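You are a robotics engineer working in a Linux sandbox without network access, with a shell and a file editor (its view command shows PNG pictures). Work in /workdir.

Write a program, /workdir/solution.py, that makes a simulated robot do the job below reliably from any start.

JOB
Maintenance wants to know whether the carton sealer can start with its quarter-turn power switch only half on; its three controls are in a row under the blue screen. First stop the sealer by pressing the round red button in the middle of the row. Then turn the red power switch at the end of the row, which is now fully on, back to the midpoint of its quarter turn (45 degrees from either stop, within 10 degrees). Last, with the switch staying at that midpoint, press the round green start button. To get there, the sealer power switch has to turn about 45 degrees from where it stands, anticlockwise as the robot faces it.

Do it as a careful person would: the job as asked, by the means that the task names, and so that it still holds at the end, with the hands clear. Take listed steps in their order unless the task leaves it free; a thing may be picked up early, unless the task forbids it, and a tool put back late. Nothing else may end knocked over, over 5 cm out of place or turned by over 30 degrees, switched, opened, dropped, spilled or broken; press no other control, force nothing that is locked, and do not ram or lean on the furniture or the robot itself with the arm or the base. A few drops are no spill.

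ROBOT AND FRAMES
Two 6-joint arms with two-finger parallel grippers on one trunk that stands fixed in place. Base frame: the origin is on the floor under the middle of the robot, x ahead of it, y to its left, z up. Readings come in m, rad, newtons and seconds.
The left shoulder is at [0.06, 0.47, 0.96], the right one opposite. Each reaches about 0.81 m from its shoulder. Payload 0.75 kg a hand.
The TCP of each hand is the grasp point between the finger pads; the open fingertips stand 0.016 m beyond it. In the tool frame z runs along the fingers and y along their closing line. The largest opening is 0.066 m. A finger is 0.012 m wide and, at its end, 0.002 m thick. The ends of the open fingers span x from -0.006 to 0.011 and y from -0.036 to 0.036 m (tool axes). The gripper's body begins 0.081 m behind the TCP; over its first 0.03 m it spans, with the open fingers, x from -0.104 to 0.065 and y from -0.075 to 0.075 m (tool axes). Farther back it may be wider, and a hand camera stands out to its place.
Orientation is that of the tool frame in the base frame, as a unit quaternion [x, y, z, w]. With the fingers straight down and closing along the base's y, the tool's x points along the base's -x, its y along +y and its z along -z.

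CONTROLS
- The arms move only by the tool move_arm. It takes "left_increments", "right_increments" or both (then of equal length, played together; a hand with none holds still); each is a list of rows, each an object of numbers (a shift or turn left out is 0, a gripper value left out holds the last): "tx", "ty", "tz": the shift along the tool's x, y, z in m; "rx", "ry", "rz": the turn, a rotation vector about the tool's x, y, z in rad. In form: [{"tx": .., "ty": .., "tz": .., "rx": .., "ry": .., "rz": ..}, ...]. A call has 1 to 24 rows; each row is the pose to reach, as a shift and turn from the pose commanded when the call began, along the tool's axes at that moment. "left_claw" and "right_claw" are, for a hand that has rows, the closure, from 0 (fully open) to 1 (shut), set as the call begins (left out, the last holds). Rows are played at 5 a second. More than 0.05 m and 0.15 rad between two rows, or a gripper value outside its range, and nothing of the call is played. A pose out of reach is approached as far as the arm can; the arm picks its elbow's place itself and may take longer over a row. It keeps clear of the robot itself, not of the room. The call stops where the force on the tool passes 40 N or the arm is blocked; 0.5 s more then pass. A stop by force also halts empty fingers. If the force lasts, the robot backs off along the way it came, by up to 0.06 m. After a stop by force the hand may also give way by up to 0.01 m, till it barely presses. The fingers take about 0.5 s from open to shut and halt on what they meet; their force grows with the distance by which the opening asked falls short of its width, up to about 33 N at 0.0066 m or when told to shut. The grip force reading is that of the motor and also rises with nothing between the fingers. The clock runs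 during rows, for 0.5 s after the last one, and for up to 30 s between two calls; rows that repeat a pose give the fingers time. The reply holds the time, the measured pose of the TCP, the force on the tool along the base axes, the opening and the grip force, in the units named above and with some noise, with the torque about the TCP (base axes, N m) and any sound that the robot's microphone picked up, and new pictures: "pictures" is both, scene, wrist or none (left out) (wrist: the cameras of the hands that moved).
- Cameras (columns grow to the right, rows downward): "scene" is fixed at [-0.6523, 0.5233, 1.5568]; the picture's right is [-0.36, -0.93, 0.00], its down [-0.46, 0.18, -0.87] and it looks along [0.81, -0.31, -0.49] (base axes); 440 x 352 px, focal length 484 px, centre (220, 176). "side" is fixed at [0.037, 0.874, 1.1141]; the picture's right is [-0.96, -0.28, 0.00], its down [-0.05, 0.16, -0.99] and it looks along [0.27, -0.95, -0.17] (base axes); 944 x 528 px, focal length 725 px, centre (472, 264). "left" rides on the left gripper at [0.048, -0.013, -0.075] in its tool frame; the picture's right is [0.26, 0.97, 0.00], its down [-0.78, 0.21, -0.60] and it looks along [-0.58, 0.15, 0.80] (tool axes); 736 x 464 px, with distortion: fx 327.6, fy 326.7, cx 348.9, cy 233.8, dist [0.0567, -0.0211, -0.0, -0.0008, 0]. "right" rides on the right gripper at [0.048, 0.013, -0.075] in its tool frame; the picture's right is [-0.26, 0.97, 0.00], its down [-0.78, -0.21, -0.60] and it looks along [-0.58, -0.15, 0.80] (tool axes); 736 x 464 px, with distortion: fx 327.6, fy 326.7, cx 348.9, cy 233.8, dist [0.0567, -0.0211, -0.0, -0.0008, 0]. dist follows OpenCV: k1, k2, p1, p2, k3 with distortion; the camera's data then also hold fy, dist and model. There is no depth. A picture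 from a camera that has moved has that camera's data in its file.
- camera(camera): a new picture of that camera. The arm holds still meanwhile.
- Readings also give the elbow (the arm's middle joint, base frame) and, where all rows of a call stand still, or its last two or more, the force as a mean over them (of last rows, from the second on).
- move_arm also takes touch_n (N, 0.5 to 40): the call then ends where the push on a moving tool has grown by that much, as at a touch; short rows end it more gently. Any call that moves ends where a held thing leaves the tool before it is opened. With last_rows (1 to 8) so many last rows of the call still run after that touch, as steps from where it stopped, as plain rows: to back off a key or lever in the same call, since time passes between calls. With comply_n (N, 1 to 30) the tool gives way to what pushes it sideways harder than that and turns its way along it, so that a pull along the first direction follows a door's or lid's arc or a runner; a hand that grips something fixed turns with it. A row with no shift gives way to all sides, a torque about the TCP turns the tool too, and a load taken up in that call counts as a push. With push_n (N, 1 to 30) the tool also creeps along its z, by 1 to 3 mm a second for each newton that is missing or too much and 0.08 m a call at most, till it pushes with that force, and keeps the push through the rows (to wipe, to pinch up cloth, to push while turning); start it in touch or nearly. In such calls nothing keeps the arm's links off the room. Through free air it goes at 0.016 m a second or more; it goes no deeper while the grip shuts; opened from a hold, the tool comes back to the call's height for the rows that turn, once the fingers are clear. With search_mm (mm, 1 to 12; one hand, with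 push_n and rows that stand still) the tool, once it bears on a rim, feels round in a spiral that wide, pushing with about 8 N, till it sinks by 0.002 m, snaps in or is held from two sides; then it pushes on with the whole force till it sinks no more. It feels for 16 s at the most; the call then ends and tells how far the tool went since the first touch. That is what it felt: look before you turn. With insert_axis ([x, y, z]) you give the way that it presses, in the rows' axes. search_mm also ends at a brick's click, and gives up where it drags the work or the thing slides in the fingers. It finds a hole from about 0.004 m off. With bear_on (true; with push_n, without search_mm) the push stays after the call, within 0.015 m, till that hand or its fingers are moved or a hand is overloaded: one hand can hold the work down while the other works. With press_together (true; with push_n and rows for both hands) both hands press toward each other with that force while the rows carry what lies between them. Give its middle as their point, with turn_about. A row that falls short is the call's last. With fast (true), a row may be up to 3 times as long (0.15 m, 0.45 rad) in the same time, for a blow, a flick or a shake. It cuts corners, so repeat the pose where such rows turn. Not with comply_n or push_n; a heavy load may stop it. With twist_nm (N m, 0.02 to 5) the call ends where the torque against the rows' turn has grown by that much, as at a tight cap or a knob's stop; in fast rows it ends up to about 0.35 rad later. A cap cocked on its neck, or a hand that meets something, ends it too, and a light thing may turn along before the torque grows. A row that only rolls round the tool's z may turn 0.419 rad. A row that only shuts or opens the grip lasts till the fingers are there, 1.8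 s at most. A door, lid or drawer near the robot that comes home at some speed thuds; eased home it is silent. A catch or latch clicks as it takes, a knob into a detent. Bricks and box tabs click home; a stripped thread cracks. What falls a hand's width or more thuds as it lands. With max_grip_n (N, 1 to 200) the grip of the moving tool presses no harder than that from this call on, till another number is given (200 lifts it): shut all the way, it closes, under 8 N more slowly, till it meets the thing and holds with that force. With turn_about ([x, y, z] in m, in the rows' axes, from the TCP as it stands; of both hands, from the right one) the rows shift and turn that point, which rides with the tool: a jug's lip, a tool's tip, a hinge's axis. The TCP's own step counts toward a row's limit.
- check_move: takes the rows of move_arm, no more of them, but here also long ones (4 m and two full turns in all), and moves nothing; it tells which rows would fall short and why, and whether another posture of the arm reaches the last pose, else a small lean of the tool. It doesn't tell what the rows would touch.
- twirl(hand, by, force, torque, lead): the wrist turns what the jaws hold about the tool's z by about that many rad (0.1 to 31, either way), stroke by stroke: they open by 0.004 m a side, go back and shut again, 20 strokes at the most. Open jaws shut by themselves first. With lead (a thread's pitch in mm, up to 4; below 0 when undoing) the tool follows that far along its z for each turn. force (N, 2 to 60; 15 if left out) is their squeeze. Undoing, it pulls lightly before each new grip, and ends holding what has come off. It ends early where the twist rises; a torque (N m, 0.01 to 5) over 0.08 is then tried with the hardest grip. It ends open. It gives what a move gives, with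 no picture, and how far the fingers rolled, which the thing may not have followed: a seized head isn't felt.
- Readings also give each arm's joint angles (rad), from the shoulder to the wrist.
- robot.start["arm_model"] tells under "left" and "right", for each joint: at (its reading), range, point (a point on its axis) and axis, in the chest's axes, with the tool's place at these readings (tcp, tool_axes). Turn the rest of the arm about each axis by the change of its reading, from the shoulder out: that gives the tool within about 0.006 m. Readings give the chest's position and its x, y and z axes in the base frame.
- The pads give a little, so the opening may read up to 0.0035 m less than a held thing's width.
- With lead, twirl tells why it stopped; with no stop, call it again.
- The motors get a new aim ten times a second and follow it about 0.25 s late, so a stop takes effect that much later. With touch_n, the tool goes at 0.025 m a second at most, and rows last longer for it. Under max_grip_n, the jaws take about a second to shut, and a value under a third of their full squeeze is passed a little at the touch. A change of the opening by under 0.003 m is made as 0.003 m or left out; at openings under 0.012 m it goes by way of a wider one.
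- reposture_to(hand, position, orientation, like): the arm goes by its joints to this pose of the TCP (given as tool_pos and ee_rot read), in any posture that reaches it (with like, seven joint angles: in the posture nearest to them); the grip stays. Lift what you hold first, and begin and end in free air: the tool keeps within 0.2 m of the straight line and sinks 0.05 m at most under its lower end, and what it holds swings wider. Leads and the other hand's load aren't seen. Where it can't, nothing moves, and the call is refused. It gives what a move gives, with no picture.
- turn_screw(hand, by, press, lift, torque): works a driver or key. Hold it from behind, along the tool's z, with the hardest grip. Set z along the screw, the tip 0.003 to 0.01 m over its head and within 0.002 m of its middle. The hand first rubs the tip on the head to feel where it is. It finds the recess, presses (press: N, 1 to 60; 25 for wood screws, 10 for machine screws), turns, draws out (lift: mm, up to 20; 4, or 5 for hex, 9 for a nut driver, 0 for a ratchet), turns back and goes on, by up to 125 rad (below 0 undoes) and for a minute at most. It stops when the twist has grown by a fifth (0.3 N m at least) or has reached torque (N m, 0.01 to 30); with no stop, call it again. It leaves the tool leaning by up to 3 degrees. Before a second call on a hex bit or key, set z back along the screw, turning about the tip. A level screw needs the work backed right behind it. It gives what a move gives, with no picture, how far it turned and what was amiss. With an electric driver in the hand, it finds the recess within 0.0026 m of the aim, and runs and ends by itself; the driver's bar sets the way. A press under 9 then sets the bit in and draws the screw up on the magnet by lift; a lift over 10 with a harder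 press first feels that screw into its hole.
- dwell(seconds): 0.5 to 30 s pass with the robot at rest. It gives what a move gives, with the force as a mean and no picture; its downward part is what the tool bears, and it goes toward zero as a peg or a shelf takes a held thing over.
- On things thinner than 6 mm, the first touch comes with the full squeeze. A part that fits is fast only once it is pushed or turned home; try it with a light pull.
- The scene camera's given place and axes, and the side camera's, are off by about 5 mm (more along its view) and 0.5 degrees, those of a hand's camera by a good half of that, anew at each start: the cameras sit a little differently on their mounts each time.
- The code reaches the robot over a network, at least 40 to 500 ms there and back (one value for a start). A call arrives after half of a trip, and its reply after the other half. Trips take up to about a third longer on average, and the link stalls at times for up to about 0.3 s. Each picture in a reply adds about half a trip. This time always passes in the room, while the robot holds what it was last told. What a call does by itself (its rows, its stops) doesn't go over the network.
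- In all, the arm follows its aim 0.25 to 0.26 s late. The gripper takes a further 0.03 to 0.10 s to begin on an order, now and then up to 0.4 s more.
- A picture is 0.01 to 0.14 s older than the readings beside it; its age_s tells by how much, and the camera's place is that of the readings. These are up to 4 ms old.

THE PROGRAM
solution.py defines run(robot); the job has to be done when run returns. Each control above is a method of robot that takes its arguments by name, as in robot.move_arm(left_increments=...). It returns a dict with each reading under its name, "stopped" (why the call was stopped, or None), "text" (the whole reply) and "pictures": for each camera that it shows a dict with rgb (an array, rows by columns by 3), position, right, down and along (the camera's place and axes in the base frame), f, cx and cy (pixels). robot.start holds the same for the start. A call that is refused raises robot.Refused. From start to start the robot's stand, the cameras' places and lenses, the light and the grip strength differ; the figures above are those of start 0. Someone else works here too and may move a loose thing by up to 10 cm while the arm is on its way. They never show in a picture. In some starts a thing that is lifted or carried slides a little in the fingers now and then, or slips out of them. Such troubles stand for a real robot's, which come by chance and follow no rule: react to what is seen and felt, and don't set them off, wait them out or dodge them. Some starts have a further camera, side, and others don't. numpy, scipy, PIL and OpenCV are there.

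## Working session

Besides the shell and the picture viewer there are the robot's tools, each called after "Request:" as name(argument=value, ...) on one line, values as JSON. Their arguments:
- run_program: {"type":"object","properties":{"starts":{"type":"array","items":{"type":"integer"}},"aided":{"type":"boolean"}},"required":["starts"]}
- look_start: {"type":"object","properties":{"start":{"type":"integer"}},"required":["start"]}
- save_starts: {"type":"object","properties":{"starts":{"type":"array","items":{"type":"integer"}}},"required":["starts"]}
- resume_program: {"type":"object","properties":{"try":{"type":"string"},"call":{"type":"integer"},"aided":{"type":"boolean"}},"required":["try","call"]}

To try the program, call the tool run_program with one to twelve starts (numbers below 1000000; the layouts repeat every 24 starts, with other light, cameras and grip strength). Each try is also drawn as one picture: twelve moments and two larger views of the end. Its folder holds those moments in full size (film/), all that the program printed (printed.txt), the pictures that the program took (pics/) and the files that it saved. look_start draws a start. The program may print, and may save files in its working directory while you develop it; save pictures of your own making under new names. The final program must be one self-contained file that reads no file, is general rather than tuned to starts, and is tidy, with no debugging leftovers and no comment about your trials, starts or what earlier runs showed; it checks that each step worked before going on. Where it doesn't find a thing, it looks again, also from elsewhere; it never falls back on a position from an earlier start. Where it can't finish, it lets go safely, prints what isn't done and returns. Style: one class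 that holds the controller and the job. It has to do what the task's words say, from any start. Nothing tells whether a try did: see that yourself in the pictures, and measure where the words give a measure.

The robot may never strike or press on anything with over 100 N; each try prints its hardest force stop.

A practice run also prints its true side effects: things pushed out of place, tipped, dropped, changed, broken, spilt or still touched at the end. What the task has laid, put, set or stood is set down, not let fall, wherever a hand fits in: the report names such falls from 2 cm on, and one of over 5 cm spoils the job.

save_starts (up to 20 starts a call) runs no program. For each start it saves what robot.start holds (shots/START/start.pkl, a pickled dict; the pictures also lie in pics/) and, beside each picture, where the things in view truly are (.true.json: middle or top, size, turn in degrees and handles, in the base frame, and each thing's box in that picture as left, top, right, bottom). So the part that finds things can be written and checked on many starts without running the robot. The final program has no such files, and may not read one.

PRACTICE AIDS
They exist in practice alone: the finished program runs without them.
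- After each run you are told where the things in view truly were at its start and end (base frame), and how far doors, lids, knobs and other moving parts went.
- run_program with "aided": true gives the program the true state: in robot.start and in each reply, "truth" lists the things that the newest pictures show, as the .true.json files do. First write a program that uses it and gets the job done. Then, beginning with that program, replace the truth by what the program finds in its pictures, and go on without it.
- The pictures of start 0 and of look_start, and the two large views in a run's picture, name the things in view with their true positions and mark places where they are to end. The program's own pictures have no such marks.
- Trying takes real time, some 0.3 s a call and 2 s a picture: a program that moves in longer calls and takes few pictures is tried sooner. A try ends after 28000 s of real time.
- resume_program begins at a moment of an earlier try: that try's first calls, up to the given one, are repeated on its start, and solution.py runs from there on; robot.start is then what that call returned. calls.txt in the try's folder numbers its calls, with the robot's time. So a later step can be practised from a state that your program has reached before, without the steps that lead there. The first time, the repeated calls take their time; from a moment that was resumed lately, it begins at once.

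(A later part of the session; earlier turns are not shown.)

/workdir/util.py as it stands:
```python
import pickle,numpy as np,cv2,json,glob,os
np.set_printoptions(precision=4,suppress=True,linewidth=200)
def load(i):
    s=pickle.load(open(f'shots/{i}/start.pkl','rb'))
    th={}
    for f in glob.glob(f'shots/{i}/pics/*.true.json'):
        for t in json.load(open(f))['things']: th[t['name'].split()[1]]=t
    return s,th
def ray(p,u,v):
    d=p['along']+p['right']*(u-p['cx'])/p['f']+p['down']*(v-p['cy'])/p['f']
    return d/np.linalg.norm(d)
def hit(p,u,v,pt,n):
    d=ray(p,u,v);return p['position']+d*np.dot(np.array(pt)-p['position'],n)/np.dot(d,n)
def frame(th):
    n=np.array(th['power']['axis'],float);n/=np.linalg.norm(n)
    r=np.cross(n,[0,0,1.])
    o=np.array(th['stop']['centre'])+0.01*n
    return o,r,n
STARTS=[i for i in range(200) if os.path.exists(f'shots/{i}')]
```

```bash
cd /workdir; sed -n 300,660p sealer.py
```

```text
                continue
            along = b * a[2] / b[2] - a
            distance = (PLACE[second] - PLACE[first]) / norm(along)
            if not all(0.007 < size * distance < 0.03 for size in (size_a, size_b)):
                continue
            panel = upright(camera[:3, 3] + a * distance, np.cross(along, Z))
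            panel = panel @ pose((-PLACE[first], 0, -0.012))
            points = moved(inv(camera) @ panel, on_screen)
            facing = points[:, 2].min() > 0.05 and moved(inv(panel), camera[:3, 3])[2] > 0
            if not facing or norm(shoulders - panel[:3, 3], axis=1).min() > REACH:
                continue
            pixels = np.round(to_pixels(picture, points)).astype(int)
            pixels = pixels[np.all((pixels >= 0) & (pixels < masks["blue"].shape[::-1]), axis=1)]
            guesses.append((np.count_nonzero(masks["blue"][pixels[:, 1], pixels[:, 0]]), panel))

    edges, found = mask_edges(picture, masks), []
    for blue, panel in sorted(guesses, key=lambda guess: -guess[0])[:6]:
        if blue < 3:
            break
        view = fit_panel(edges, f, inv(camera) @ panel, 0, (0.05,) * 3 + (0.01, 0.2, 0.01),
                         (12, 12, 8, 8, 5, 5, 3, 3, 2))
        seen = support(edges, f, view, 0)
        controls = sorted(seen[name] for name in PLACE)
        if controls[1] > 0.4 and seen["screen"] > (0.05 if controls[0] > 0.4 else 0.2):
            panel = camera @ view
            found.append((sum(controls) + 3 * seen["screen"], upright(panel[:3, 3], panel[:3, 2])))
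    return max(found, key=lambda entry: entry[0], default=None)


def recentred(picture, masks, view):
    """Guesses at the panel's pose: `view` slid along the face till a control lies on a blob near it."""
    f, out, shifts = picture["f"], view[:3, 2], []
    for name, place in PLACE.items():
        middle = moved(view, np.array([place, 0, 0.01]))
        centres, sizes = blobs(masks[COLOUR[name]], 0.5 * f)
        for flat, size in zip(to_flat(picture, centres), sizes):
            ray = np.r_[flat / f, 1]
            shift = ray * (out @ middle) / (out @ ray) - middle
            if 0.004 < norm(shift) < 0.05 and size * middle[2] > 0.4 * RADIUS[name] * f:
                shifts.append(shift)
    return [pose(shift) @ view for shift in sorted(shifts, key=norm)]


def track_panel(picture, depth, expected, angle, spread):
    """Fit the panel to a hand camera's picture, from about where it is expected in that camera's frame.

    Gives its pose there, the pointer's angle (None if it doesn't show) and each part's support.
    """
    masks, f = colour_masks(picture, depth), picture["f"]
    edges = mask_edges(picture, masks)
    views = [fit_panel(edges, f, guess, angle, spread, (30, 30, 20, 20, 10, 10, 5, 3))
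             for guess in [expected] + recentred(picture, masks, expected)]
    view = max(views, key=lambda view: sum(support(edges, f, view, angle).values()))
    pointer = pointer_angle(picture, view)
    angle = angle if pointer is None else pointer
    view = fit_panel(edges, f, view, angle, spread, (5, 3, 3, 2, 2))
    return view, pointer, support(edges, f, view, angle)


def find_fingertips(picture, mount):
    """Correct the hand camera's pose in the tool frame by where it sees the open fingertips."""
    brightness = np.log(cv2.GaussianBlur(picture["rgb"].max(2).astype(np.float32), (0, 0), 0.8) + 10)
    reach, tips, seen = 35, [], []
    window = (2 * reach + 1,) * 2
    for side in (-1, 1):
        outline = TIP_OUTLINE * [1, side, 1]
        pixels = to_pixels(picture, moved(inv(mount), outline))
        contrast = []
        for a, b, count in zip(pixels, pixels[1:], (12, 14, 3, 16)):
            outward = 1.2 * side * unit(np.array([b[1] - a[1], a[0] - b[0]]))
            for point in np.linspace(a, b, count, endpoint=False):
                outer, inner = (cv2.getRectSubPix(brightness, window, tuple(point + way * outward))
                                for way in (1, -1))
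                contrast.append(np.tanh((outer - inner) / 0.5))
        score = np.mean(contrast, axis=0)
        if score.max() < 0.3:
            return None
        row, column = np.unravel_index(score.argmax(), score.shape)
        tips.append(outline[2])
        seen.append(pixels[2] + (column - reach, row - reach))

    def misfit(shift):
        return (to_pixels(picture, moved(inv(pose(shift) @ mount), np.array(tips))) - seen).ravel()

    best = least_squares(lambda shift: np.r_[misfit(shift), shift / 0.004], np.zeros(3), x_scale=0.01).x
    return pose(best) @ mount if abs(misfit(best)).max() < 3 and norm(best) < 0.014 else None


class SealerJob:
    """The controller of both arms, and the job."""

    def __init__(self, robot):
        self.robot = robot
        self.state = robot.start
        self.arms = {hand: self.read_arm(hand) for hand in HANDS}
        self.random = np.random.default_rng(0)
        self.panel = None               # its pose in the base frame
        self.hand = None                # the working hand
        self.work = {}                  # for each control, the tool's pose on it in the panel's frame
        self.wrist = None               # the sign of the wrist's bend in those poses
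        self.given_mount = None         # the hand camera in the tool frame, as told
        self.mount = None               # and as checked on the fingertips
        self.offset = np.zeros(3)       # from the tool's place as read to its true place
        self.skew = np.eye(3)           # likewise for its axes
        self.angle = 0.0                # of the switch, as last seen
        self.goal = None                # the switch's angle at the midpoint
        self.aim = None                 # the working arm's joint angles as commanded
        self.lead = None                # how far ahead of a joint they are as it turns down, and up
        self.near_panel = False
        self.clicks = 0                 # heard so far

    # Arm model

    def read_arm(self, hand):
        model = self.robot.start["arm_model"][hand]
        points = np.array(model["point"])
        sense = np.ones(6)
        sense[[0, 3, 5]] = np.sign(model["axis"][0][2])
        q = np.array(model["at"])[JOINTS] * sense
        return {"shoulder": points[1] + self.robot.start["chest position"], "sense": sense,
                "upper": (turn(Z, q[0]) @ turn(Y, q[1])).T @ (points[3] - points[1]),
                "fore": norm(points[5] - points[3]), "hand": norm(model["tcp"] - points[5]),
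                "range": np.array(model["range"])[JOINTS]}

    def joints(self, hand):
        return np.array(self.state[hand + "_joint angles"])[JOINTS]

    def forward(self, hand, q):
        """TCP, tool axes, wrist and elbow for rows of joint angles."""
        arm = self.arms[hand]
        q = np.atleast_2d(q) * arm["sense"]
        upper = turn(Z, q[:, 0]) @ turn(Y, q[:, 1])
        fore = upper @ turn(Y, q[:, 2])
        axes = fore @ turn(Z, q[:, 3]) @ turn(Y, q[:, 4]) @ turn(Z, q[:, 5])
        elbow = arm["shoulder"] + upper @ arm["upper"]
        wrist = elbow + fore[:, :, 2] * arm["fore"]
        return wrist + axes[:, :, 2] * arm["hand"], axes, wrist, elbow

    def inverse(self, hand, poses, bend):
        """Joint angles, elbow up and the wrist bent to this side, for a stack of poses, or None."""
        arm = self.arms[hand]
        wrist = poses[:, :3, 3] - poses[:, :3, 2] * arm["hand"] - arm["shoulder"]
        span, upper, fore = norm(wrist, axis=1), norm(arm["upper"]), arm["fore"]
        if span.max() >= upper + fore or span.min() <= abs(upper - fore):
            return None
        crook = np.arctan2(arm["upper"][0], arm["upper"][2])
        waist = np.arctan2(wrist[:, 1], wrist[:, 0])
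        shoulder = (np.arccos(wrist[:, 2] / span) - crook
                    - np.arccos((upper ** 2 + span ** 2 - fore ** 2) / (2 * upper * span)))
        elbow = np.pi + crook - np.arccos((upper ** 2 + fore ** 2 - span ** 2) / (2 * upper * fore))
        rest = (turn(Z, waist) @ turn(Y, shoulder + elbow)).transpose(0, 2, 1) @ poses[:, :3, :3]
        return arm["sense"] * np.c_[waist, shoulder, elbow,
                                    np.arctan2(bend * rest[:, 1, 2], bend * rest[:, 0, 2]),
                                    bend * np.arccos(np.clip(rest[:, 2, 2], -1, 1)),
                                    np.arctan2(bend * rest[:, 2, 1], -bend * rest[:, 2, 0])]

    def balls(self, hand, q):
        """Centres and radii of balls that cover the hand, the forearm and the upper arm."""
        tcp, axes, wrist, elbow = self.forward(hand, q)
        shoulder = self.arms[hand]["shoulder"]
        links = [wrist + share * (elbow - wrist) for share in (0.2, 0.4, 0.6, 0.8)]
        links += [elbow] + [elbow + share * (shoulder - elbow) for share in (0.35, 0.65)]
        on_hand = tcp[:, None] + np.einsum("nij,kj->nki", axes, HAND_BALLS[:, :3])
        radii = np.r_[HAND_BALLS[:, 3], [0.034] * 4, 0.07, 0.045, 0.035]
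        return np.concatenate([on_hand, np.stack(links, 1)], 1), radii

    def joint_room(self, hand, q):
        limits = self.arms[hand]["range"]
        return np.minimum(q - limits[:, 0], limits[:, 1] - q).min(-1)

    def clearance(self, hand, q, touching=False):
        """For rows of joint angles, the room left to the panel and to the arm's own stand.

        Room to the arm itself counts half, as the robot keeps a margin of its own there. With
        `touching`, the fingers are meant to be on a control and don't count.
        """
        centres, radii = self.balls(hand, q)
        count, shoulder = len(HAND_BALLS), self.arms[hand]["shoulder"]
        true, tcp = centres.copy(), centres[:, :1]
        if hand == self.hand:
            true[:, :count] = tcp + self.offset + (centres[:, :count] - tcp) @ self.skew.T
        local = moved(inv(self.panel), true)
        to_panel = np.minimum(box_distance(local, HOUSING), box_distance(local, CONTROL_ROW)) - radii
        to_stand = np.minimum(box_distance(centres, DECK), box_distance(centres, MAST)) - radii
        own = [(shoulder, 0.045), (shoulder - 0.085 * Z, 0.068),
               (centres[:, -2:-1], radii[-2]), (centres[:, -1:], radii[-1])]
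        to_self = [norm(centres[:, :count] - centre, axis=2) - radii[:count] - size for centre, size in own]
        first = len(FINGER_BALLS) if touching else 0
        return np.min([to_panel[:, first:].min(1), to_stand.min(1), np.min(to_self, axis=(0, 2)) / 2], axis=0)

    def distance_to(self, hand, q, other, other_q):
        """For rows of joint angles, the room left to the other arm in any of its postures."""
        centres, radii = self.balls(hand, q)
        theirs, sizes = self.balls(other, other_q)
        theirs, sizes = theirs.reshape(-1, 3), np.tile(sizes, len(theirs))
        nearest = np.full(len(centres), np.inf)
        for centre, size in zip(theirs, sizes):
            nearest = np.minimum(nearest, (norm(centres - centre, axis=2) - radii - size).min(1))
        return nearest

    def depth_behind(self, hand, q):
        """How far the arm reaches behind the plane of the panel's face, where the machine is."""
        centres, radii = self.balls(hand, q)
        return np.maximum(radii - moved(inv(self.panel), centres)[:, :, 2], 0).max(1)

    # Planning

    @staticmethod
    def other(hand):
        return HANDS[1 - HANDS.index(hand)]

    @staticmethod
    def tool_on(control, pitch, yaw):
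        """The tool on a control, in the panel's frame, with level jaws and its camera below."""
        axes = turn(Y, yaw) @ turn(X, -pitch) @ np.stack([-Y, -X, -Z], 1)
        point, height = (PAD, GRIP_HEIGHT) if control == "switch" else (TIP, BUTTON_TOP)
        return pose(np.array([PLACE[control], 0, height]) - axes @ point, axes)

    @staticmethod
    def stroke(control, tool):
        """The poses that the tool goes through at a control, in the panel's frame."""
        back = pose(-Z * STANDOFF)
        if control != "switch":
            return np.array([tool @ back, tool, pose(-0.005 * Z) @ tool])
        turned = [about_switch(share * HALF_TURN) @ tool for share in (0, 0.5, 1.1)]
        return np.array([tool @ back, *turned, turned[-1] @ back])

    def tilts(self, hand, bend, control):
        """The ways to hold the tool at a control as (merit, pose), the roomiest and squarest first."""
        options = []
        yaws = (0,) if control == "switch" else range(-35, 36, 5)
        for pitch, yaw in itertools.product(range(10, 36, 5), yaws):
            tool = self.tool_on(control, np.radians(pitch), np.radians(yaw))
            q = self.inverse(hand, self.as_read(self.stroke(control, tool)), bend)
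            if q is None or abs(np.diff(q, axis=0)).max() > 1.5:
                continue
            room = self.clearance(hand, q, touching=True).min()
            play = min(self.joint_room(hand, q).min(), abs(q[:, 4]).min() - 0.15)
            if room > 0.005 and play > 0.08:
                tilt = 0.03 * abs(pitch - 20) + 0.015 * abs(yaw)
                options.append((60 * min(room, 0.025) + 6 * min(play, 0.25) - tilt, tool))
        return sorted(options, key=lambda option: -option[0])

    def plan_work(self):
        """Choose the hand, its wrist's side and its tilt at each control."""
        plans = []
        for hand, bend in itertools.product(HANDS, (-1, 1)):
            tilts = {control: self.tilts(hand, bend, control) for control in PLACE}
            if all(tilts.values()):
                tilts = {control: options[0] for control, options in tilts.items()}
                reach = norm(self.panel[:3, 3] - self.arms[hand]["shoulder"])
                merit = sum(tilt[0] for tilt in tilts.values()) - 10 * reach - 0.2 * bend
                plans.append((merit, hand, bend, {control: tilt[1] for control, tilt in tilts.items()}))
        if not plans:
            raise Failed("neither hand reaches all three controls")
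        _, self.hand, self.wrist, self.work = max(plans, key=lambda plan: plan[0])

    def choose_tilt(self, control):
        """Of the best tilts at a control, take one that the robot's own check allows with some to spare."""
        for _, tool in self.tilts(self.hand, self.wrist, control)[:20]:
            step = inv(self.tool_read(self.hand)) @ self.as_read(tool @ pose(-Z * (STANDOFF + SPARE)))
            verdict = self.robot.check_move(**{self.hand + "_increments": as_rows([step])})["text"]
            if "every row is in reach" in verdict or "another posture" in verdict:
                self.work[control] = tool
                return

    def route(self, hand, goal):
        """Joint angles from the present posture to `goal`, by two waypoints that keep the arm clear."""
        start, other = self.joints(hand), self.other(hand)
        shares = (np.arange(10)[:, None] + 1) / 10

        def sample(waypoints):
            ends = np.concatenate([np.broadcast_to(start, (len(waypoints), 1, 6)), waypoints,
                                   np.broadcast_to(goal, (len(waypoints), 1, 6))], 1)
            legs = np.diff(ends, axis=1)
            q = (ends[:, :-1, None] + shares * legs[:, :, None]).reshape(-1, 6)
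            return q, np.repeat(norm(legs * (1.5, 1.5, 1.2, 0.6, 0.8, 0.5), axis=2), len(shares), axis=1)

        def room(q):
            return np.minimum(self.clearance(hand, q), self.distance_to(hand, q, other, self.joints(other)))

        at_start, at_goal = room(np.array([start, goal]))
        least = min(at_start, at_goal, 0.02) - 0.003

        def cost(waypoints):
            q, lengths = sample(waypoints)
            spare = room(q)
            tight = (np.maximum(1 - spare / 0.06, 0) ** 2 * 8 + self.depth_behind(hand, q) * 30)
            barred = np.maximum(least - spare, 0) * 2000 + np.maximum(0.03 - self.joint_room(hand, q), 0) * 200
            return (lengths * (1 + tight.reshape(lengths.shape)) + barred.reshape(lengths.shape)).mean(1)

        straight = start + np.array([[1 / 3], [2 / 3]]) * (goal - start)
        for boldness in (0.25, 0.5, 0.8):
            best, spread = straight, np.full((2, 6), boldness * min(1, abs(goal - start).max()))
            centre = best
            for _ in range(14):
                tries = np.concatenate([[best], centre + spread * self.random.normal(size=(70, 2, 6))])
                elite = tries[np.argsort(cost(tries))[:10]]
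                best, centre, spread = elite[0], elite.mean(0), 0.5 * spread + 0.5 * elite.std(0)
            direct = cost(straight[None])[0] < 1.1 * cost(best[None])[0]
            q = sample((straight if direct else best)[None])[0]
            if room(q).min() >= least - 0.002 and self.joint_room(hand, q).min() > 0:
                return np.array([start, goal] if direct else [start, *best, goal])
        raise Failed(f"no clear way for the {hand} arm")

    # Moving

    def tool_read(self, hand):
        return pose(self.state[hand + "_tool_pos"], Rotation.from_quat(self.state[hand + "_ee_rot"]).as_matrix())

    def tool_now(self):
        """The working tool's true pose in the panel's frame."""
        read = self.tool_read(self.hand)
        return inv(self.panel) @ pose(read[:3, 3] + self.offset, self.skew @ read[:3, :3])

    def as_read(self, tool):
        """What the readings will be with the working tool truly at this pose in the panel's frame."""
        read = self.panel @ tool
        read[..., :3, 3] -= self.offset
        read[..., :3, :3] = self.skew.T @ read[..., :3, :3]
        return read

    def swing(self, hand, goal):
        """Go by the joints to a posture, in short legs along a clear route."""
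        for _ in range(3):
            waypoints = self.route(hand, goal)
            try:
                for a, b in zip(waypoints, waypoints[1:]):
                    for q in np.linspace(a, b, int(abs(b - a).max() / 0.6) + 2)[1:]:
                        tcp, axes, _, _ = self.forward(hand, q)
                        self.state = self.robot.reposture_to(
                            hand=hand, position=tcp[0].tolist(), like=np.insert(q, 2, 0).tolist(),
                            orientation=Rotation.from_matrix(axes[0]).as_quat().tolist())
                        if self.state["stopped"]:
                            raise self.robot.Refused(self.state["stopped"])
            except self.robot.Refused as reason:
                print(f"The {hand} arm takes another way: {reason}")
                continue
            if abs(self.joints(hand) - goal).max() < 0.2:
                return
        raise Failed(f"the {hand} arm can't get into its posture")

    def play(self, hand, steps, **options):
        """Move a hand through poses given in the frame of its commanded pose."""
        self.state = self.robot.move_arm(**{hand + "_increments": as_rows(steps)}, **options)
        self.clicks += "click" in self.state["text"]

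    def drive(self, aims):
        """Command the working arm through rows of joint angles."""
        limits = self.arms[self.hand]["range"]
        aims = np.clip(np.vstack([aims, aims[-1]]), limits[:, 0] + 0.02, limits[:, 1] - 0.02)
        tcp, axes, _, _ = self.forward(self.hand, np.vstack([self.aim, aims]))
        poses = np.array([pose(*entry) for entry in zip(tcp, axes)])
        self.play(self.hand, inv(poses[0]) @ poses[1:])
        self.aim = self.posture() + self.lead.mean(0) if self.state["stopped"] else aims[-1]

    def posture(self, poses=None):
        """The working arm's joint angles for a stack of poses as read, or for its present pose."""
        if poses is None:
            return self.posture(self.tool_read(self.hand)[None])[0]
        q = self.inverse(self.hand, poses, self.wrist)
```

```bash
cd /workdir; python3 replay.py 013_start1; nproc; ls runs
```

```text
013_start1
9   tip [ 6.2 27.5 84.9] off [ 2.7 -3.4  1.5] skew [-0.4  0.5 -0.4] ang 0.1 1.00 1.00 1.00 0.18 1.00 0.24s
12   tip [-0.6 19.8 67.2] off [ 3.  -2.6  1.5] skew [-0.3  0.5 -0.3] ang 0.1 1.00 1.00 1.00 0.23 0.00 0.15s
14 N tip [-1.7 -2.2 33.4] off [ 2.7 -2.6  0.8] skew [-0.2  0.5 -0.4] ang 0.1 0.55 1.00 0.61 0.25 0.00 0.17s
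16 N tip [-0.9 -2.4 31. ] off [ 3.1 -2.4  0.7] skew [-0.2  0.5 -0.4] ang 0.1 0.36 1.00 0.55 0.25 0.00 0.17s
41   tip [105.   16.2  61.7] off [ 3.7 -2.9  0.8] skew [-0.4 -0.1 -0.3] ang 0.0 1.00 1.00 1.00 0.46 1.00 0.15s
43   tip [109.6  18.4  60.7] off [ 3.8 -3.1  0.8] skew [-0.3 -0.1 -0.3] ang 0.0 0.99 1.00 1.00 0.44 1.00 0.18s
44   tip [109.7  18.4  60.7] off [ 3.8 -3.1  0.8] skew [-0.3 -0.  -0.2] ang -0.0 0.93 1.00 1.00 0.44 1.00 0.19s
47 N tip [108.7   7.3  38.4] off [ 4.1 -2.9  0.8] skew [-0.3  0.  -0.2] ang -0.1 0.38 1.00 1.00 0.41 1.00 0.15s
49 N tip [108.4   0.2  23.2] off [ 3.9 -2.9  0.9] skew [-0.3  0.1 -0.1] ang -0.3 0.00 0.90 1.00 0.31 1.00 0.15s
51 N tip [107.7  -4.   11. ] off [ 3.6 -2.8  0.8] skew [-0.4 -0.  -0. ] ang -0.2 0.00 0.70 0.95 0.04 1.00 0.19s
54 N tip [107.   -4.6  10.8] off [ 3.7 -2.7  0.9] skew [-0.4 -0.2 -0. ] ang 0.2 0.00 1.00 0.99 0.02 1.00 0.22s
56 N tip [108.2  -4.5  10.4] off [ 3.9 -2.4  0.9] skew [-0.4 -0.1 -0.1] ang 15.7 0.00 0.20 0.98 0.07 1.00 0.15s
59 N tip [109.4  -4.   10.3] off [ 4.  -2.2  0.8] skew [-0.   0.1 -0.3] ang 30.8 0.00 0.38 0.96 0.03 1.00 0.15s
61 N tip [110.3  -3.4  10.7] off [ 3.3 -1.7  0.8] skew [-0.1  0.1 -0. ] ang 45.0 0.00 0.11 0.99 0.00 1.00 0.15s
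69   tip [100.1   8.   63.9] off [ 2.5 -1.6  1.2] skew [-0.2  0.6 -0.6] ang 45.1 0.00 0.96 1.00 0.18 1.00 0.18s
75   tip [-74.6  20.2  62. ] off [ 4.3 -4.9  2.2] skew [-0.4  0.3  0.3] ang 45.1 0.78 0.80 0.00 0.20 0.00 0.16s
77   tip [-82.7  17.5  63.2] off [ 4.2 -3.7  1.5] skew [-0.2  0.5  0.2] ang 45.1 1.00 0.68 0.00 0.19 0.00 0.16s
79 N tip [-101.8   -1.7   30.4] off [ 4.2 -3.7  1.5] skew [-0.2  0.5  0.2] ang 45.1 NONE 0.24s
89   tip [-85.4  18.2  60.1] off [ 4.3 -3.7  1.4] skew [-0.4  0.4  0.2] ang 45.1 1.00 0.67 0.00 0.19 0.00 0.16s
91   tip [-79.7  31.9  69.1] off [ 4.6 -4.5  2. ] skew [-0.2  0.4  0.5] ang 45.1 1.00 0.63 0.00 0.21 0.00 0.16s
94   tip [-89.1  20.8  61.1] off [ 4.5 -3.7  1.4] skew [-0.3  0.3  0. ] ang 45.1 1.00 0.48 0.00 0.18 0.00 0.16s
96   tip [-80.5  22.7  59.5] off [ 4.3 -3.8  1.6] skew [-0.3  0.3  0.2] ang 45.1 1.00 0.62 0.00 0.19 0.00 0.16s
98 N tip [-102.4   -1.8   31. ] off [ 3.9 -3.4  0.8] skew [-0.4  0.5  0.1] ang 45.1 0.68 0.00 0.00 0.21 0.00 0.12s
108   tip [-86.2  19.6  61.7] off [ 3.6 -3.7  1.3] skew [-0.3  0.4  0.2] ang 45.1 1.00 0.68 0.00 0.19 0.00 0.15s
110   tip [-82.2  29.9  56.4] off [ 4.4 -3.6  1.6] skew [-0.3  0.3  0.1] ang 45.1 1.00 0.56 0.00 0.20 0.00 0.16s
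113   tip [-77.6  18.   73.3] off [ 4.1 -5.   2.1] skew [-0.3  0.7  0.6] ang 45.1 0.97 0.99 0.00 0.19 0.00 0.13s
115   tip [-81.9  23.   59.4] off [ 4.4 -4.2  1.8] skew [-0.3  0.4  0.4] ang 45.1 1.00 0.68 0.00 0.20 0.00 0.16s
117 N tip [-103.2   -1.7   31.6] off [ 3.7 -3.2  1. ] skew [-0.4  0.7  0.1] ang 45.1 0.75 0.00 0.00 0.21 0.00 0.12s
136   tip [104.   18.3  58.6] off [ 3.7 -3.   0.8] skew [-0.4 -0.2 -0.3] ang 45.1 0.91 1.00 1.00 0.47 1.00 0.20s
138   tip [108.4  21.4  57.9] off [ 3.6 -3.2  1.1] skew [-0.4 -0.1 -0.2] ang 45.2 0.74 1.00 1.00 0.45 1.00 0.19s
141   tip [108.4  39.7  93.4] off [ 3.3 -3.2  1.9] skew [-0.5  0.2 -0.4] ang 45.5 1.00 1.00 1.00 0.49 1.00 0.15s
2
003_start0
004_start0
005_start0
008_start0
009_start1
009_start2
009_start4
009_start5
010_start0
010_start2
010_start4
010_start5
011_start4
012_start4
013_start1
013_start10
013_start11
013_start19
013_start25
013_start29
013_start3
013_start31
013_start32
013_start33
013_start4
013_start8
```

```bash
cd /workdir; python3 replay.py 013_start1:77:79:98:117 > /dev/null; grep -n "" runs/013_start1/printed.txt | sed -n 60,140p | cut -c1-230
```

```text
60:  play  7 [4.4 4.7 1.4] [  5.6   0.4 -11.8] -> tip [109.7  -3.6   9.5] p17.6 y-17.7 r44.8 F [ 5.2  7.2 -1.9] gap 39.9  
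61:   lookN ok t=63.7 tip [109.6  -3.9  10.3] p17.4 y-17.3 r45.0 off [ 2.9 -2.1  0.5] skew [-0.1 -0.5  0.7] ang 45.0 0.00 0.06 1.00 0.00 1.00 
62:  play  3 [0. 0. 0.] [0. 0. 0.] -> tip [109.5  -3.9  10.4] p17.4 y-17.3 r45.2 F [-2.9  2.9 -1. ] gap 65.7  
63: move_to [109.5  -3.9  15.4] lead [-0.  -1.1 -0.6 -0.5 -0.5 -0.2] [-0.  -0.   0.3 -0.1 -0.1  0.5]
64:  play  4 [ 1.2  0.6 -4.6] [-0.2 -0.2  0.1] -> tip [108.9  -5.2  15.2] p17.4 y-17.2 r45.5 F [ 3.3  3.5 -3.6] gap 65.7  
65: move_to [109.5  -3.9  22.4] lead [-0.  -1.1 -0.6 -0.5 -0.5 -0.2] [-0.  -0.   0.3 -0.1 -0.1  0.5]
66:  play  5 [-0.1 -5.1 -7.5] [ 0.6 -0.2 -0.3] -> tip [108.6  -5.5  21.9] p17.7 y-17.0 r45.0 F [  9.3 -11.   -4.7] gap 65.7  
67: move_to [109.5  -3.9  30.4] lead [-0.  -1.3 -0.6 -0.5 -0.8 -0.1] [ 0.1 -0.   0.4 -0.4 -0.1  0.5]
68:  play  5 [ 3.1 -1.5 -7.9] [ 0.4  0.  -0. ] -> tip [109.8  -3.7  30.6] p17.3 y-17.3 r44.7 F [ 11.1 -11.   -3.3] gap 65.7  
69: move_to [99.5  6.6 62.3] lead [-0.  -1.3 -0.6 -0.5 -0.7 -0.1] [ 0.  -0.   0.5 -0.5 -0.1  0.5]
70:  play  6 [  0.2   0.3 -34.5] [-0.1  0.1  0. ] -> tip [99.5  7.3 62.5] p17.1 y-17.7 r45.2 F [ 10.2 -11.9  -2. ] gap 65.7  
71:   look  ok t=73.2 tip [99.7  7.9 63.5] p18.2 y-19.1 r45.6 off [ 2.1 -2.   1.3] skew [-0.5  0.8 -0.3] ang 45.3 0.00 0.76 1.00 0.18 1.00 
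72:The switch stands 45.1 degrees back from fully on.
73:swing left [ 85.7  -0.4 160.4 116.3 -79.1 -19.1]
74:   reached [ 0.3  0.  -0.4 -0.2 -0.1  0.4] t=78.5
75:   look  ok t=78.5 tip [-74.5  21.2  61.8] p19.6 y25.0 r1.2 off [ 2.7 -4.7  3. ] skew [-0.6  0.4  0.5] ang 45.3 0.63 0.80 0.00 0.20 0.00 
76: move_to [-81.1  18.9  62.8] lead [-0.3 -1.3 -0.6 -0.5 -0.5 -0.5] [ 0.  -0.   0.4  0.4  0.1  0.5]
77:  play  4 [1.7 5.8 1.9] [ 0.3 -0.  -0.9] -> tip [-82.9  18.2  63.6] p19.6 y25.7 r1.7 F [ 6.1  8.5 -1.2] gap 65.7  
78:   look  ok t=80.4 tip [-83.7  18.8  64.8] p20.6 y26.4 r0.6 off [ 1.7 -4.1  3.8] skew [-0.2  1.7  0.8] ang 45.3 0.96 0.63 0.00 0.16 0.00 
79: move_to [-103.2   -0.2   32.2] lead [-0.3 -1.3 -0.6 -0.5 -0.5 -0.5] [ 0.1 -0.   0.4  0.4  0.1 -0.2]
80:  play  6 [ 5.6  4.4 42.5] [-0.1 -0.1  0.3] -> tip [-102.8   -0.3   32.2] p20.6 y25.9 r0.3 F [6.2 7.1 0.8] gap 65.7  
81:   lookN NONE t=82.8 tip [-102.8   -0.3   32.2] p20.6 y25.9 r0.3 off [ 1.7 -4.1  3.8] skew [-0.2  1.7  0.8] ang 45.3 0.38 0.00 0.00 0.22 0.00 
82: move_to [-102.8   -0.3   37.2] lead [-0.5 -1.3 -0.6 -0.1 -0.5 -0.5] [ 0.1 -0.1  0.2  0.4  0.1 -0.3]
83:  play  4 [ 0.1  2.6 -5.6] [-0.1 -0.5  0. ] -> tip [-103.1   -0.1   36.9] p20.3 y26.0 r-0.1 F [ 6.3  0.4 -4.1] gap 65.7  
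84: move_to [-102.8   -0.3   44.2] lead [-0.5 -1.3 -0.6 -0.1 -0.5 -0.5] [ 0.1 -0.1  0.2  0.4  0.1 -0.3]
85:  play  5 [ 0.2  1.7 -6.8] [ 0.4  0.3 -1.1] -> tip [-103.5    0.6   40.4] p20.4 y26.4 r0.0 F [  5.1 -10.9  -4.1] gap 65.7  ["left hand out of reach, approached as far as the arm can: row 4 (row 4: the arm would meet the robot's
86: move_to [-102.8   -0.3   52.2] lead [-0.5 -1.2 -0.6 -0.1 -0.5 -0.5] [ 1.8 -0.1  0.6  1.5  0.1  0.5]
87:  play  6 [ 4.2  4.9 -9.7] [ 0.4  0.2 -0.1] -> tip [-103.7    0.6   40.5] p20.4 y26.4 r0.0 F [ 5.  -9.9 -2.7] gap 65.7  ["left hand out of reach, approached as far as the arm can: row 3 (row 3: the arm would meet the robot's bo
88: move_to [-88.5  12.   81.7] lead [-0.5 -1.2 -0.6 -0.1 -0.9 -0.5] [ 4.  -0.1  1.2  4.   0.1  1.6]
89:  play  7 [  3.5  -1.4 -42.5] [-0.2  1.1  0.5] -> tip [-96.5   5.   53.1] p20.6 y26.8 r-1.1 F [ -4.5 -12.6  -0.9] gap 65.7  ["left hand out of reach, approached as far as the arm can: row 5 (row 5: the arm would meet the robot'
90:  play  3 [0. 0. 0.] [0. 0. 0.] -> tip [-95.9   5.1  53.1] p20.6 y26.8 r-0.9 F [ -4.5 -12.8  -1.1] gap 65.7  
91:swing left [ 83.2  -7.6 161.5 115.7 -76.4 -25. ]
92:   reached [-0.2  0.9  0.8 -0.1  0.7  0.3] t=93.0
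93:   look  ok t=93.0 tip [-86.4  19.4  61.4] p25.2 y25.8 r-1.1 off [ 1.8 -4.4  4.1] skew [-0.3  1.9  1.2] ang 45.3 1.00 0.70 0.00 0.16 0.00 
94: move_to [-82.1  23.2  61.3] lead [-0.5 -3.5 -1.4 -0.1 -4.  -0.7] [ 4.  -0.1  1.2  4.   0.1  1.6]
95:  play  4 [ -7.4  -0.1 -15.3] [-0.3 -0.2 -1.7] -> tip [-81.1  33.1  71.1] p24.7 y26.2 r0.5 F [ -2.4 -12.7  -2.9] gap 65.7  
96:   look  ok t=94.9 tip [-81.   33.1  70.1] p24.2 y25.9 r0.7 off [ 2.6 -4.5  3.9] skew [-0.2  1.3  1. ] ang 45.3 1.00 0.63 0.00 0.19 0.00 
97: move_to [-82.1  23.4  61.1] lead [-0.5 -1.1 -0.6 -0.1 -0.4 -0.5] [ 0.2 -0.1  1.2  0.1  0.1  1.6]
98:  play  4 [ 7.5  8.5 18.3] [-1.2 -0.7  0.1] -> tip [-89.2  22.1  61.9] p23.9 y26.7 r1.4 F [4.5 8.4 3.2] gap 65.7  
99:   look  ok t=97.0 tip [-90.1  22.1  62.6] p24.3 y26.1 r1.2 off [ 1.9 -3.5  4. ] skew [-0.3  1.7  0.3] ang 45.3 1.00 0.48 0.00 0.16 0.00 
100: move_to [-82.2  23.4  61.1] lead [-0.2 -1.1 -0.6 -0.4 -0.4 -0.5] [ 0.2 -0.1  0.3  0.1  0.1 -0. ]
101:  play  4 [ -2.  -12.2  -4.5] [ 0.1 -0.2 -0.3] -> tip [-82.   23.9  61.1] p24.3 y26.0 r1.2 F [-10.7   2.6   1.2] gap 65.7  
102:   look  ok t=99.1 tip [-81.2  23.5  60.9] p23.9 y26.8 r1.3 off [ 2.2 -4.4  3.4] skew [-0.2  1.3  1.1] ang 45.3 0.94 0.61 0.00 0.18 0.00 
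103: move_to [-103.4    0.3   32. ] lead [-0.3 -1.1 -0.6 -0.4 -0.3 -0.3] [ 0.2  0.   0.3  0.1  0.1 -0. ]
104:  play  6 [ 9.5 12.7 43.4] [-0.1  0.2  0.6] -> tip [-102.7   -0.2   32. ] p23.9 y27.0 r1.1 F [6.6 6.4 0.3] gap 65.7  
105:   lookN NONE t=101.4 tip [-102.7   -0.2   32. ] p23.9 y27.0 r1.1 off [ 2.2 -4.4  3.4] skew [-0.2  1.3  1.1] ang 45.3 0.49 0.00 0.00 0.30 0.00 
106: move_to [-102.7   -0.2   37. ] lead [-0.3 -1.1 -0.6 -0.6 -0.3 -0.3] [ 0.2 -0.4  0.5  0.1  0.2  0. ]
107:  play  4 [-0.1  2.4 -6. ] [ 0.  -0.2 -0.7] -> tip [-103.2   -1.1   37.7] p23.9 y27.0 r1.1 F [ 7.2 -8.1 -5.8] gap 65.7  
108: move_to [-102.7   -0.2   44. ] lead [-0.3 -1.1 -0.6 -0.6 -0.3 -0.3] [ 0.2 -0.4  0.5  0.1  0.2  0. ]
109:  play  5 [ 2.4  3.1 -5.7] [-0.   0.   0.3] -> tip [-103.4   -0.6   44.8] p23.7 y27.1 r0.9 F [  7.5 -11.3  -5.1] gap 65.7  
110: move_to [-102.7   -0.2   52. ] lead [-0.3 -1.4 -0.6 -0.6 -0.2 -0.5] [-0.1 -0.4  0.4 -0.1  0.2  0. ]
111:  play  5 [ 2.3  2.6 -6.3] [ 0.1  0.2 -0.7] -> tip [-103.5   -0.9   47.9] p23.9 y26.9 r1.4 F [  8.1 -12.4  -5.1] gap 65.7  ["left hand out of reach, approached as far as the arm can: row 4 (row 4: the arm would meet the robot'
112: move_to [-88.2  13.9  80.5] lead [-0.3 -1.5 -0.6 -0.6 -0.8 -0.5] [ 1.7 -0.4  0.3  1.7  0.2 -0.3]
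113:  play  6 [  2.   -3.5 -41.2] [ 0.1  0.8 -0.1] -> tip [-92.5  10.3  73. ] p24.2 y27.3 r0.9 F [ -4.  -12.9  -3.2] gap 65.7  ["left hand out of reach, approached as far as the arm can: row 5 (row 5: the arm would meet the robot'
114:  play  3 [0. 0. 0.] [0. 0. 0.] -> tip [-92.   10.5  73.2] p24.3 y27.2 r1.0 F [ -2.5 -11.8  -2.8] gap 65.7  
115:swing left [ 83.3  -8.3 161.7 115.9 -76.3 -25.8]
116:   reached [0.4 0.8 0.7 0.6 0.  0. ] t=111.8
117:   look  ok t=111.8 tip [-87.1  20.6  64.2] p25.3 y26.0 r-1.9 off [ 1.2 -4.4  4. ] skew [-0.2  1.9  1.1] ang 45.3 1.00 0.68 0.00 0.17 0.00 
118: move_to [-82.2  23.2  61.4] lead [-0.3 -1.9 -1.3 -0.6 -2.6 -0.6] [ 4.  -0.4  0.3  4.   0.2 -0.1]
119:  play  4 [-11.4  -5.5  -2. ] [-0.9 -2.2 -0. ] -> tip [-82.8  31.2  59.1] p23.4 y26.6 r-1.9 F [ -4.7 -10.2   1.2] gap 65.7  
120:   look  ok t=113.7 tip [-83.5  31.   57.7] p23.0 y25.9 r-1.7 off [ 2.3 -3.6  3.8] skew [-0.2  1.4  0.5] ang 45.3 1.00 0.53 0.00 0.17 0.00 
121: move_to [-82.3  23.7  61. ] lead [-0.2 -1.9 -0.8 -0.3 -0.4 -0.4] [ 4.  -0.4  0.3  4.   0.2 -0.1]
122:  play  4 [21.2  9.8 -7.7] [-0.2  1.7  1.8] -> tip [-79.8  18.5  74.1] p24.8 y25.4 r-1.9 F [ 4.   7.2 -1.6] gap 65.7  
123:   look  ok t=115.6 tip [-77.7  19.4  74.8] p25.2 y26.6 r-2.2 off [ 1.8 -5.9  4.8] skew [-0.2  1.9  1.6] ang 45.3 0.94 1.00 0.00 0.16 0.00 
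124: move_to [-82.4  23.2  61.4] lead [-0.2 -1.9 -0.8 -0.3 -0.4 -0.4] [-0.1  0.1  0.3 -0.   0.  -0.1]
125:  play  4 [-12.4  -3.    9.8] [ 0.9  0.5 -1.4] -> tip [-81.4  24.9  61.2] p25.5 y26.6 r-1.7 F [12.5 -7.3  2. ] gap 65.7  
126:   look  ok t=117.5 tip [-82.5  24.1  60.6] p25.1 y26.1 r-1.4 off [ 2.3 -4.7  3.8] skew [-0.2  1.4  1.2] ang 45.3 1.00 0.69 0.00 0.16 0.00 
127: move_to [-103.3   -0.    32.2] lead [-0.1 -1.2 -0.8 -0.5 -0.4  0. ] [-0.1  0.1  0.5 -0.   0.1  0. ]
128:  play  6 [10.4  8.7 41.7] [-0.5 -0.2  1.2] -> tip [-102.6    0.    32.3] p25.0 y25.7 r-1.5 F [5.5 7.3 1. ] gap 65.7  
129:   lookN ok t=119.9 tip [-104.5   -1.3   33.6] p25.2 y25.2 r-1.3 off [ 0.9 -2.6  2.6] skew [-0.5  1.6  0.7] ang 45.3 0.70 0.00 0.00 0.20 0.00 
130:  play  3 [0. 0. 0.] [0. 0. 0.] -> tip [-106.1   -2.4   33.8] p25.5 y25.4 r-1.6 F [7.1 1.3 0.6] gap 0.0  
131: move_to [-103.1   -0.1   20.2] lead [-0.3 -1.2 -0.8 -0.2 -0.4 -0. ] [-0.1  0.   0.4 -0.   0.2 -0. ]
132:  play  6 [ -7.8 -14.2   9.4] [ 0.2  0.3 -0.9] -> tip [-103.2   -0.8   20.4] p25.8 y25.6 r-1.5 F [-5.3 -1.2  7.7] gap 0.0  
133:  play  2 [-0.6 -0.6  1.3] [-0. -0.  0.] -> tip [-103.    -0.8   18.8] p26.0 y25.6 r-1.4 F [-6.2  1.5  9.6] gap 0.0  
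134:  play  2 [-0.6 -0.6  1.3] [-0. -0.  0.] -> tip [-103.    -0.8   17.9] p25.8 y25.6 r-1.3 F [-6.3  2.1  9.9] gap 0.0  
135:  play  2 [-0.6 -0.6  1.3] [-0. -0.  0.] -> tip [-103.    -0.9   16.8] p26.0 y25.6 r-1.2 F [-6.2  3.3 10.9] gap 0.0  ['heard: click']
136:  play  2 [-0.6 -0.6  1.3] [-0. -0.  0.] -> tip [-103.1   -1.    15.8] p26.0 y25.6 r-1.2 F [-6.   6.5 18.1] gap 0.0  
137: move_to [-103.1   -1.    20.8] lead [-0.3 -1.2 -0.8 -0.2 -0.4 -0. ] [-0.1  0.   0.4 -0.   0.2 -0. ]
138:  play  4 [ 0.9  9.2 -6.5] [-0.3  0.  -0.5] -> tip [-103.7   -0.6   20.9] p26.1 y25.6 r-1.2 F [ 8.8 -9.9 -7. ] gap 0.0  
139: move_to [-103.1   -1.    27.8] lead [-0.3 -1.2 -0.8 -0.2 -0.4 -0. ] [-0.1  0.   0.4 -0.   0.2 -0. ]
140:  play  5 [ 3.4  3.3 -5.4] [-0.1  0.   0.3] -> tip [-104.5   -1.4   28.1] p26.1 y25.7 r-1.4 F [  7.6 -10.   -7. ] gap 0.0  /workdir/t_draw.py:12: RuntimeWarning: invalid value encountered in cast
  cv2.polylines(im,[np.round(h*16).astype(np.int32)],True,(0,255,255),1,cv2.LINE_AA,4)
```

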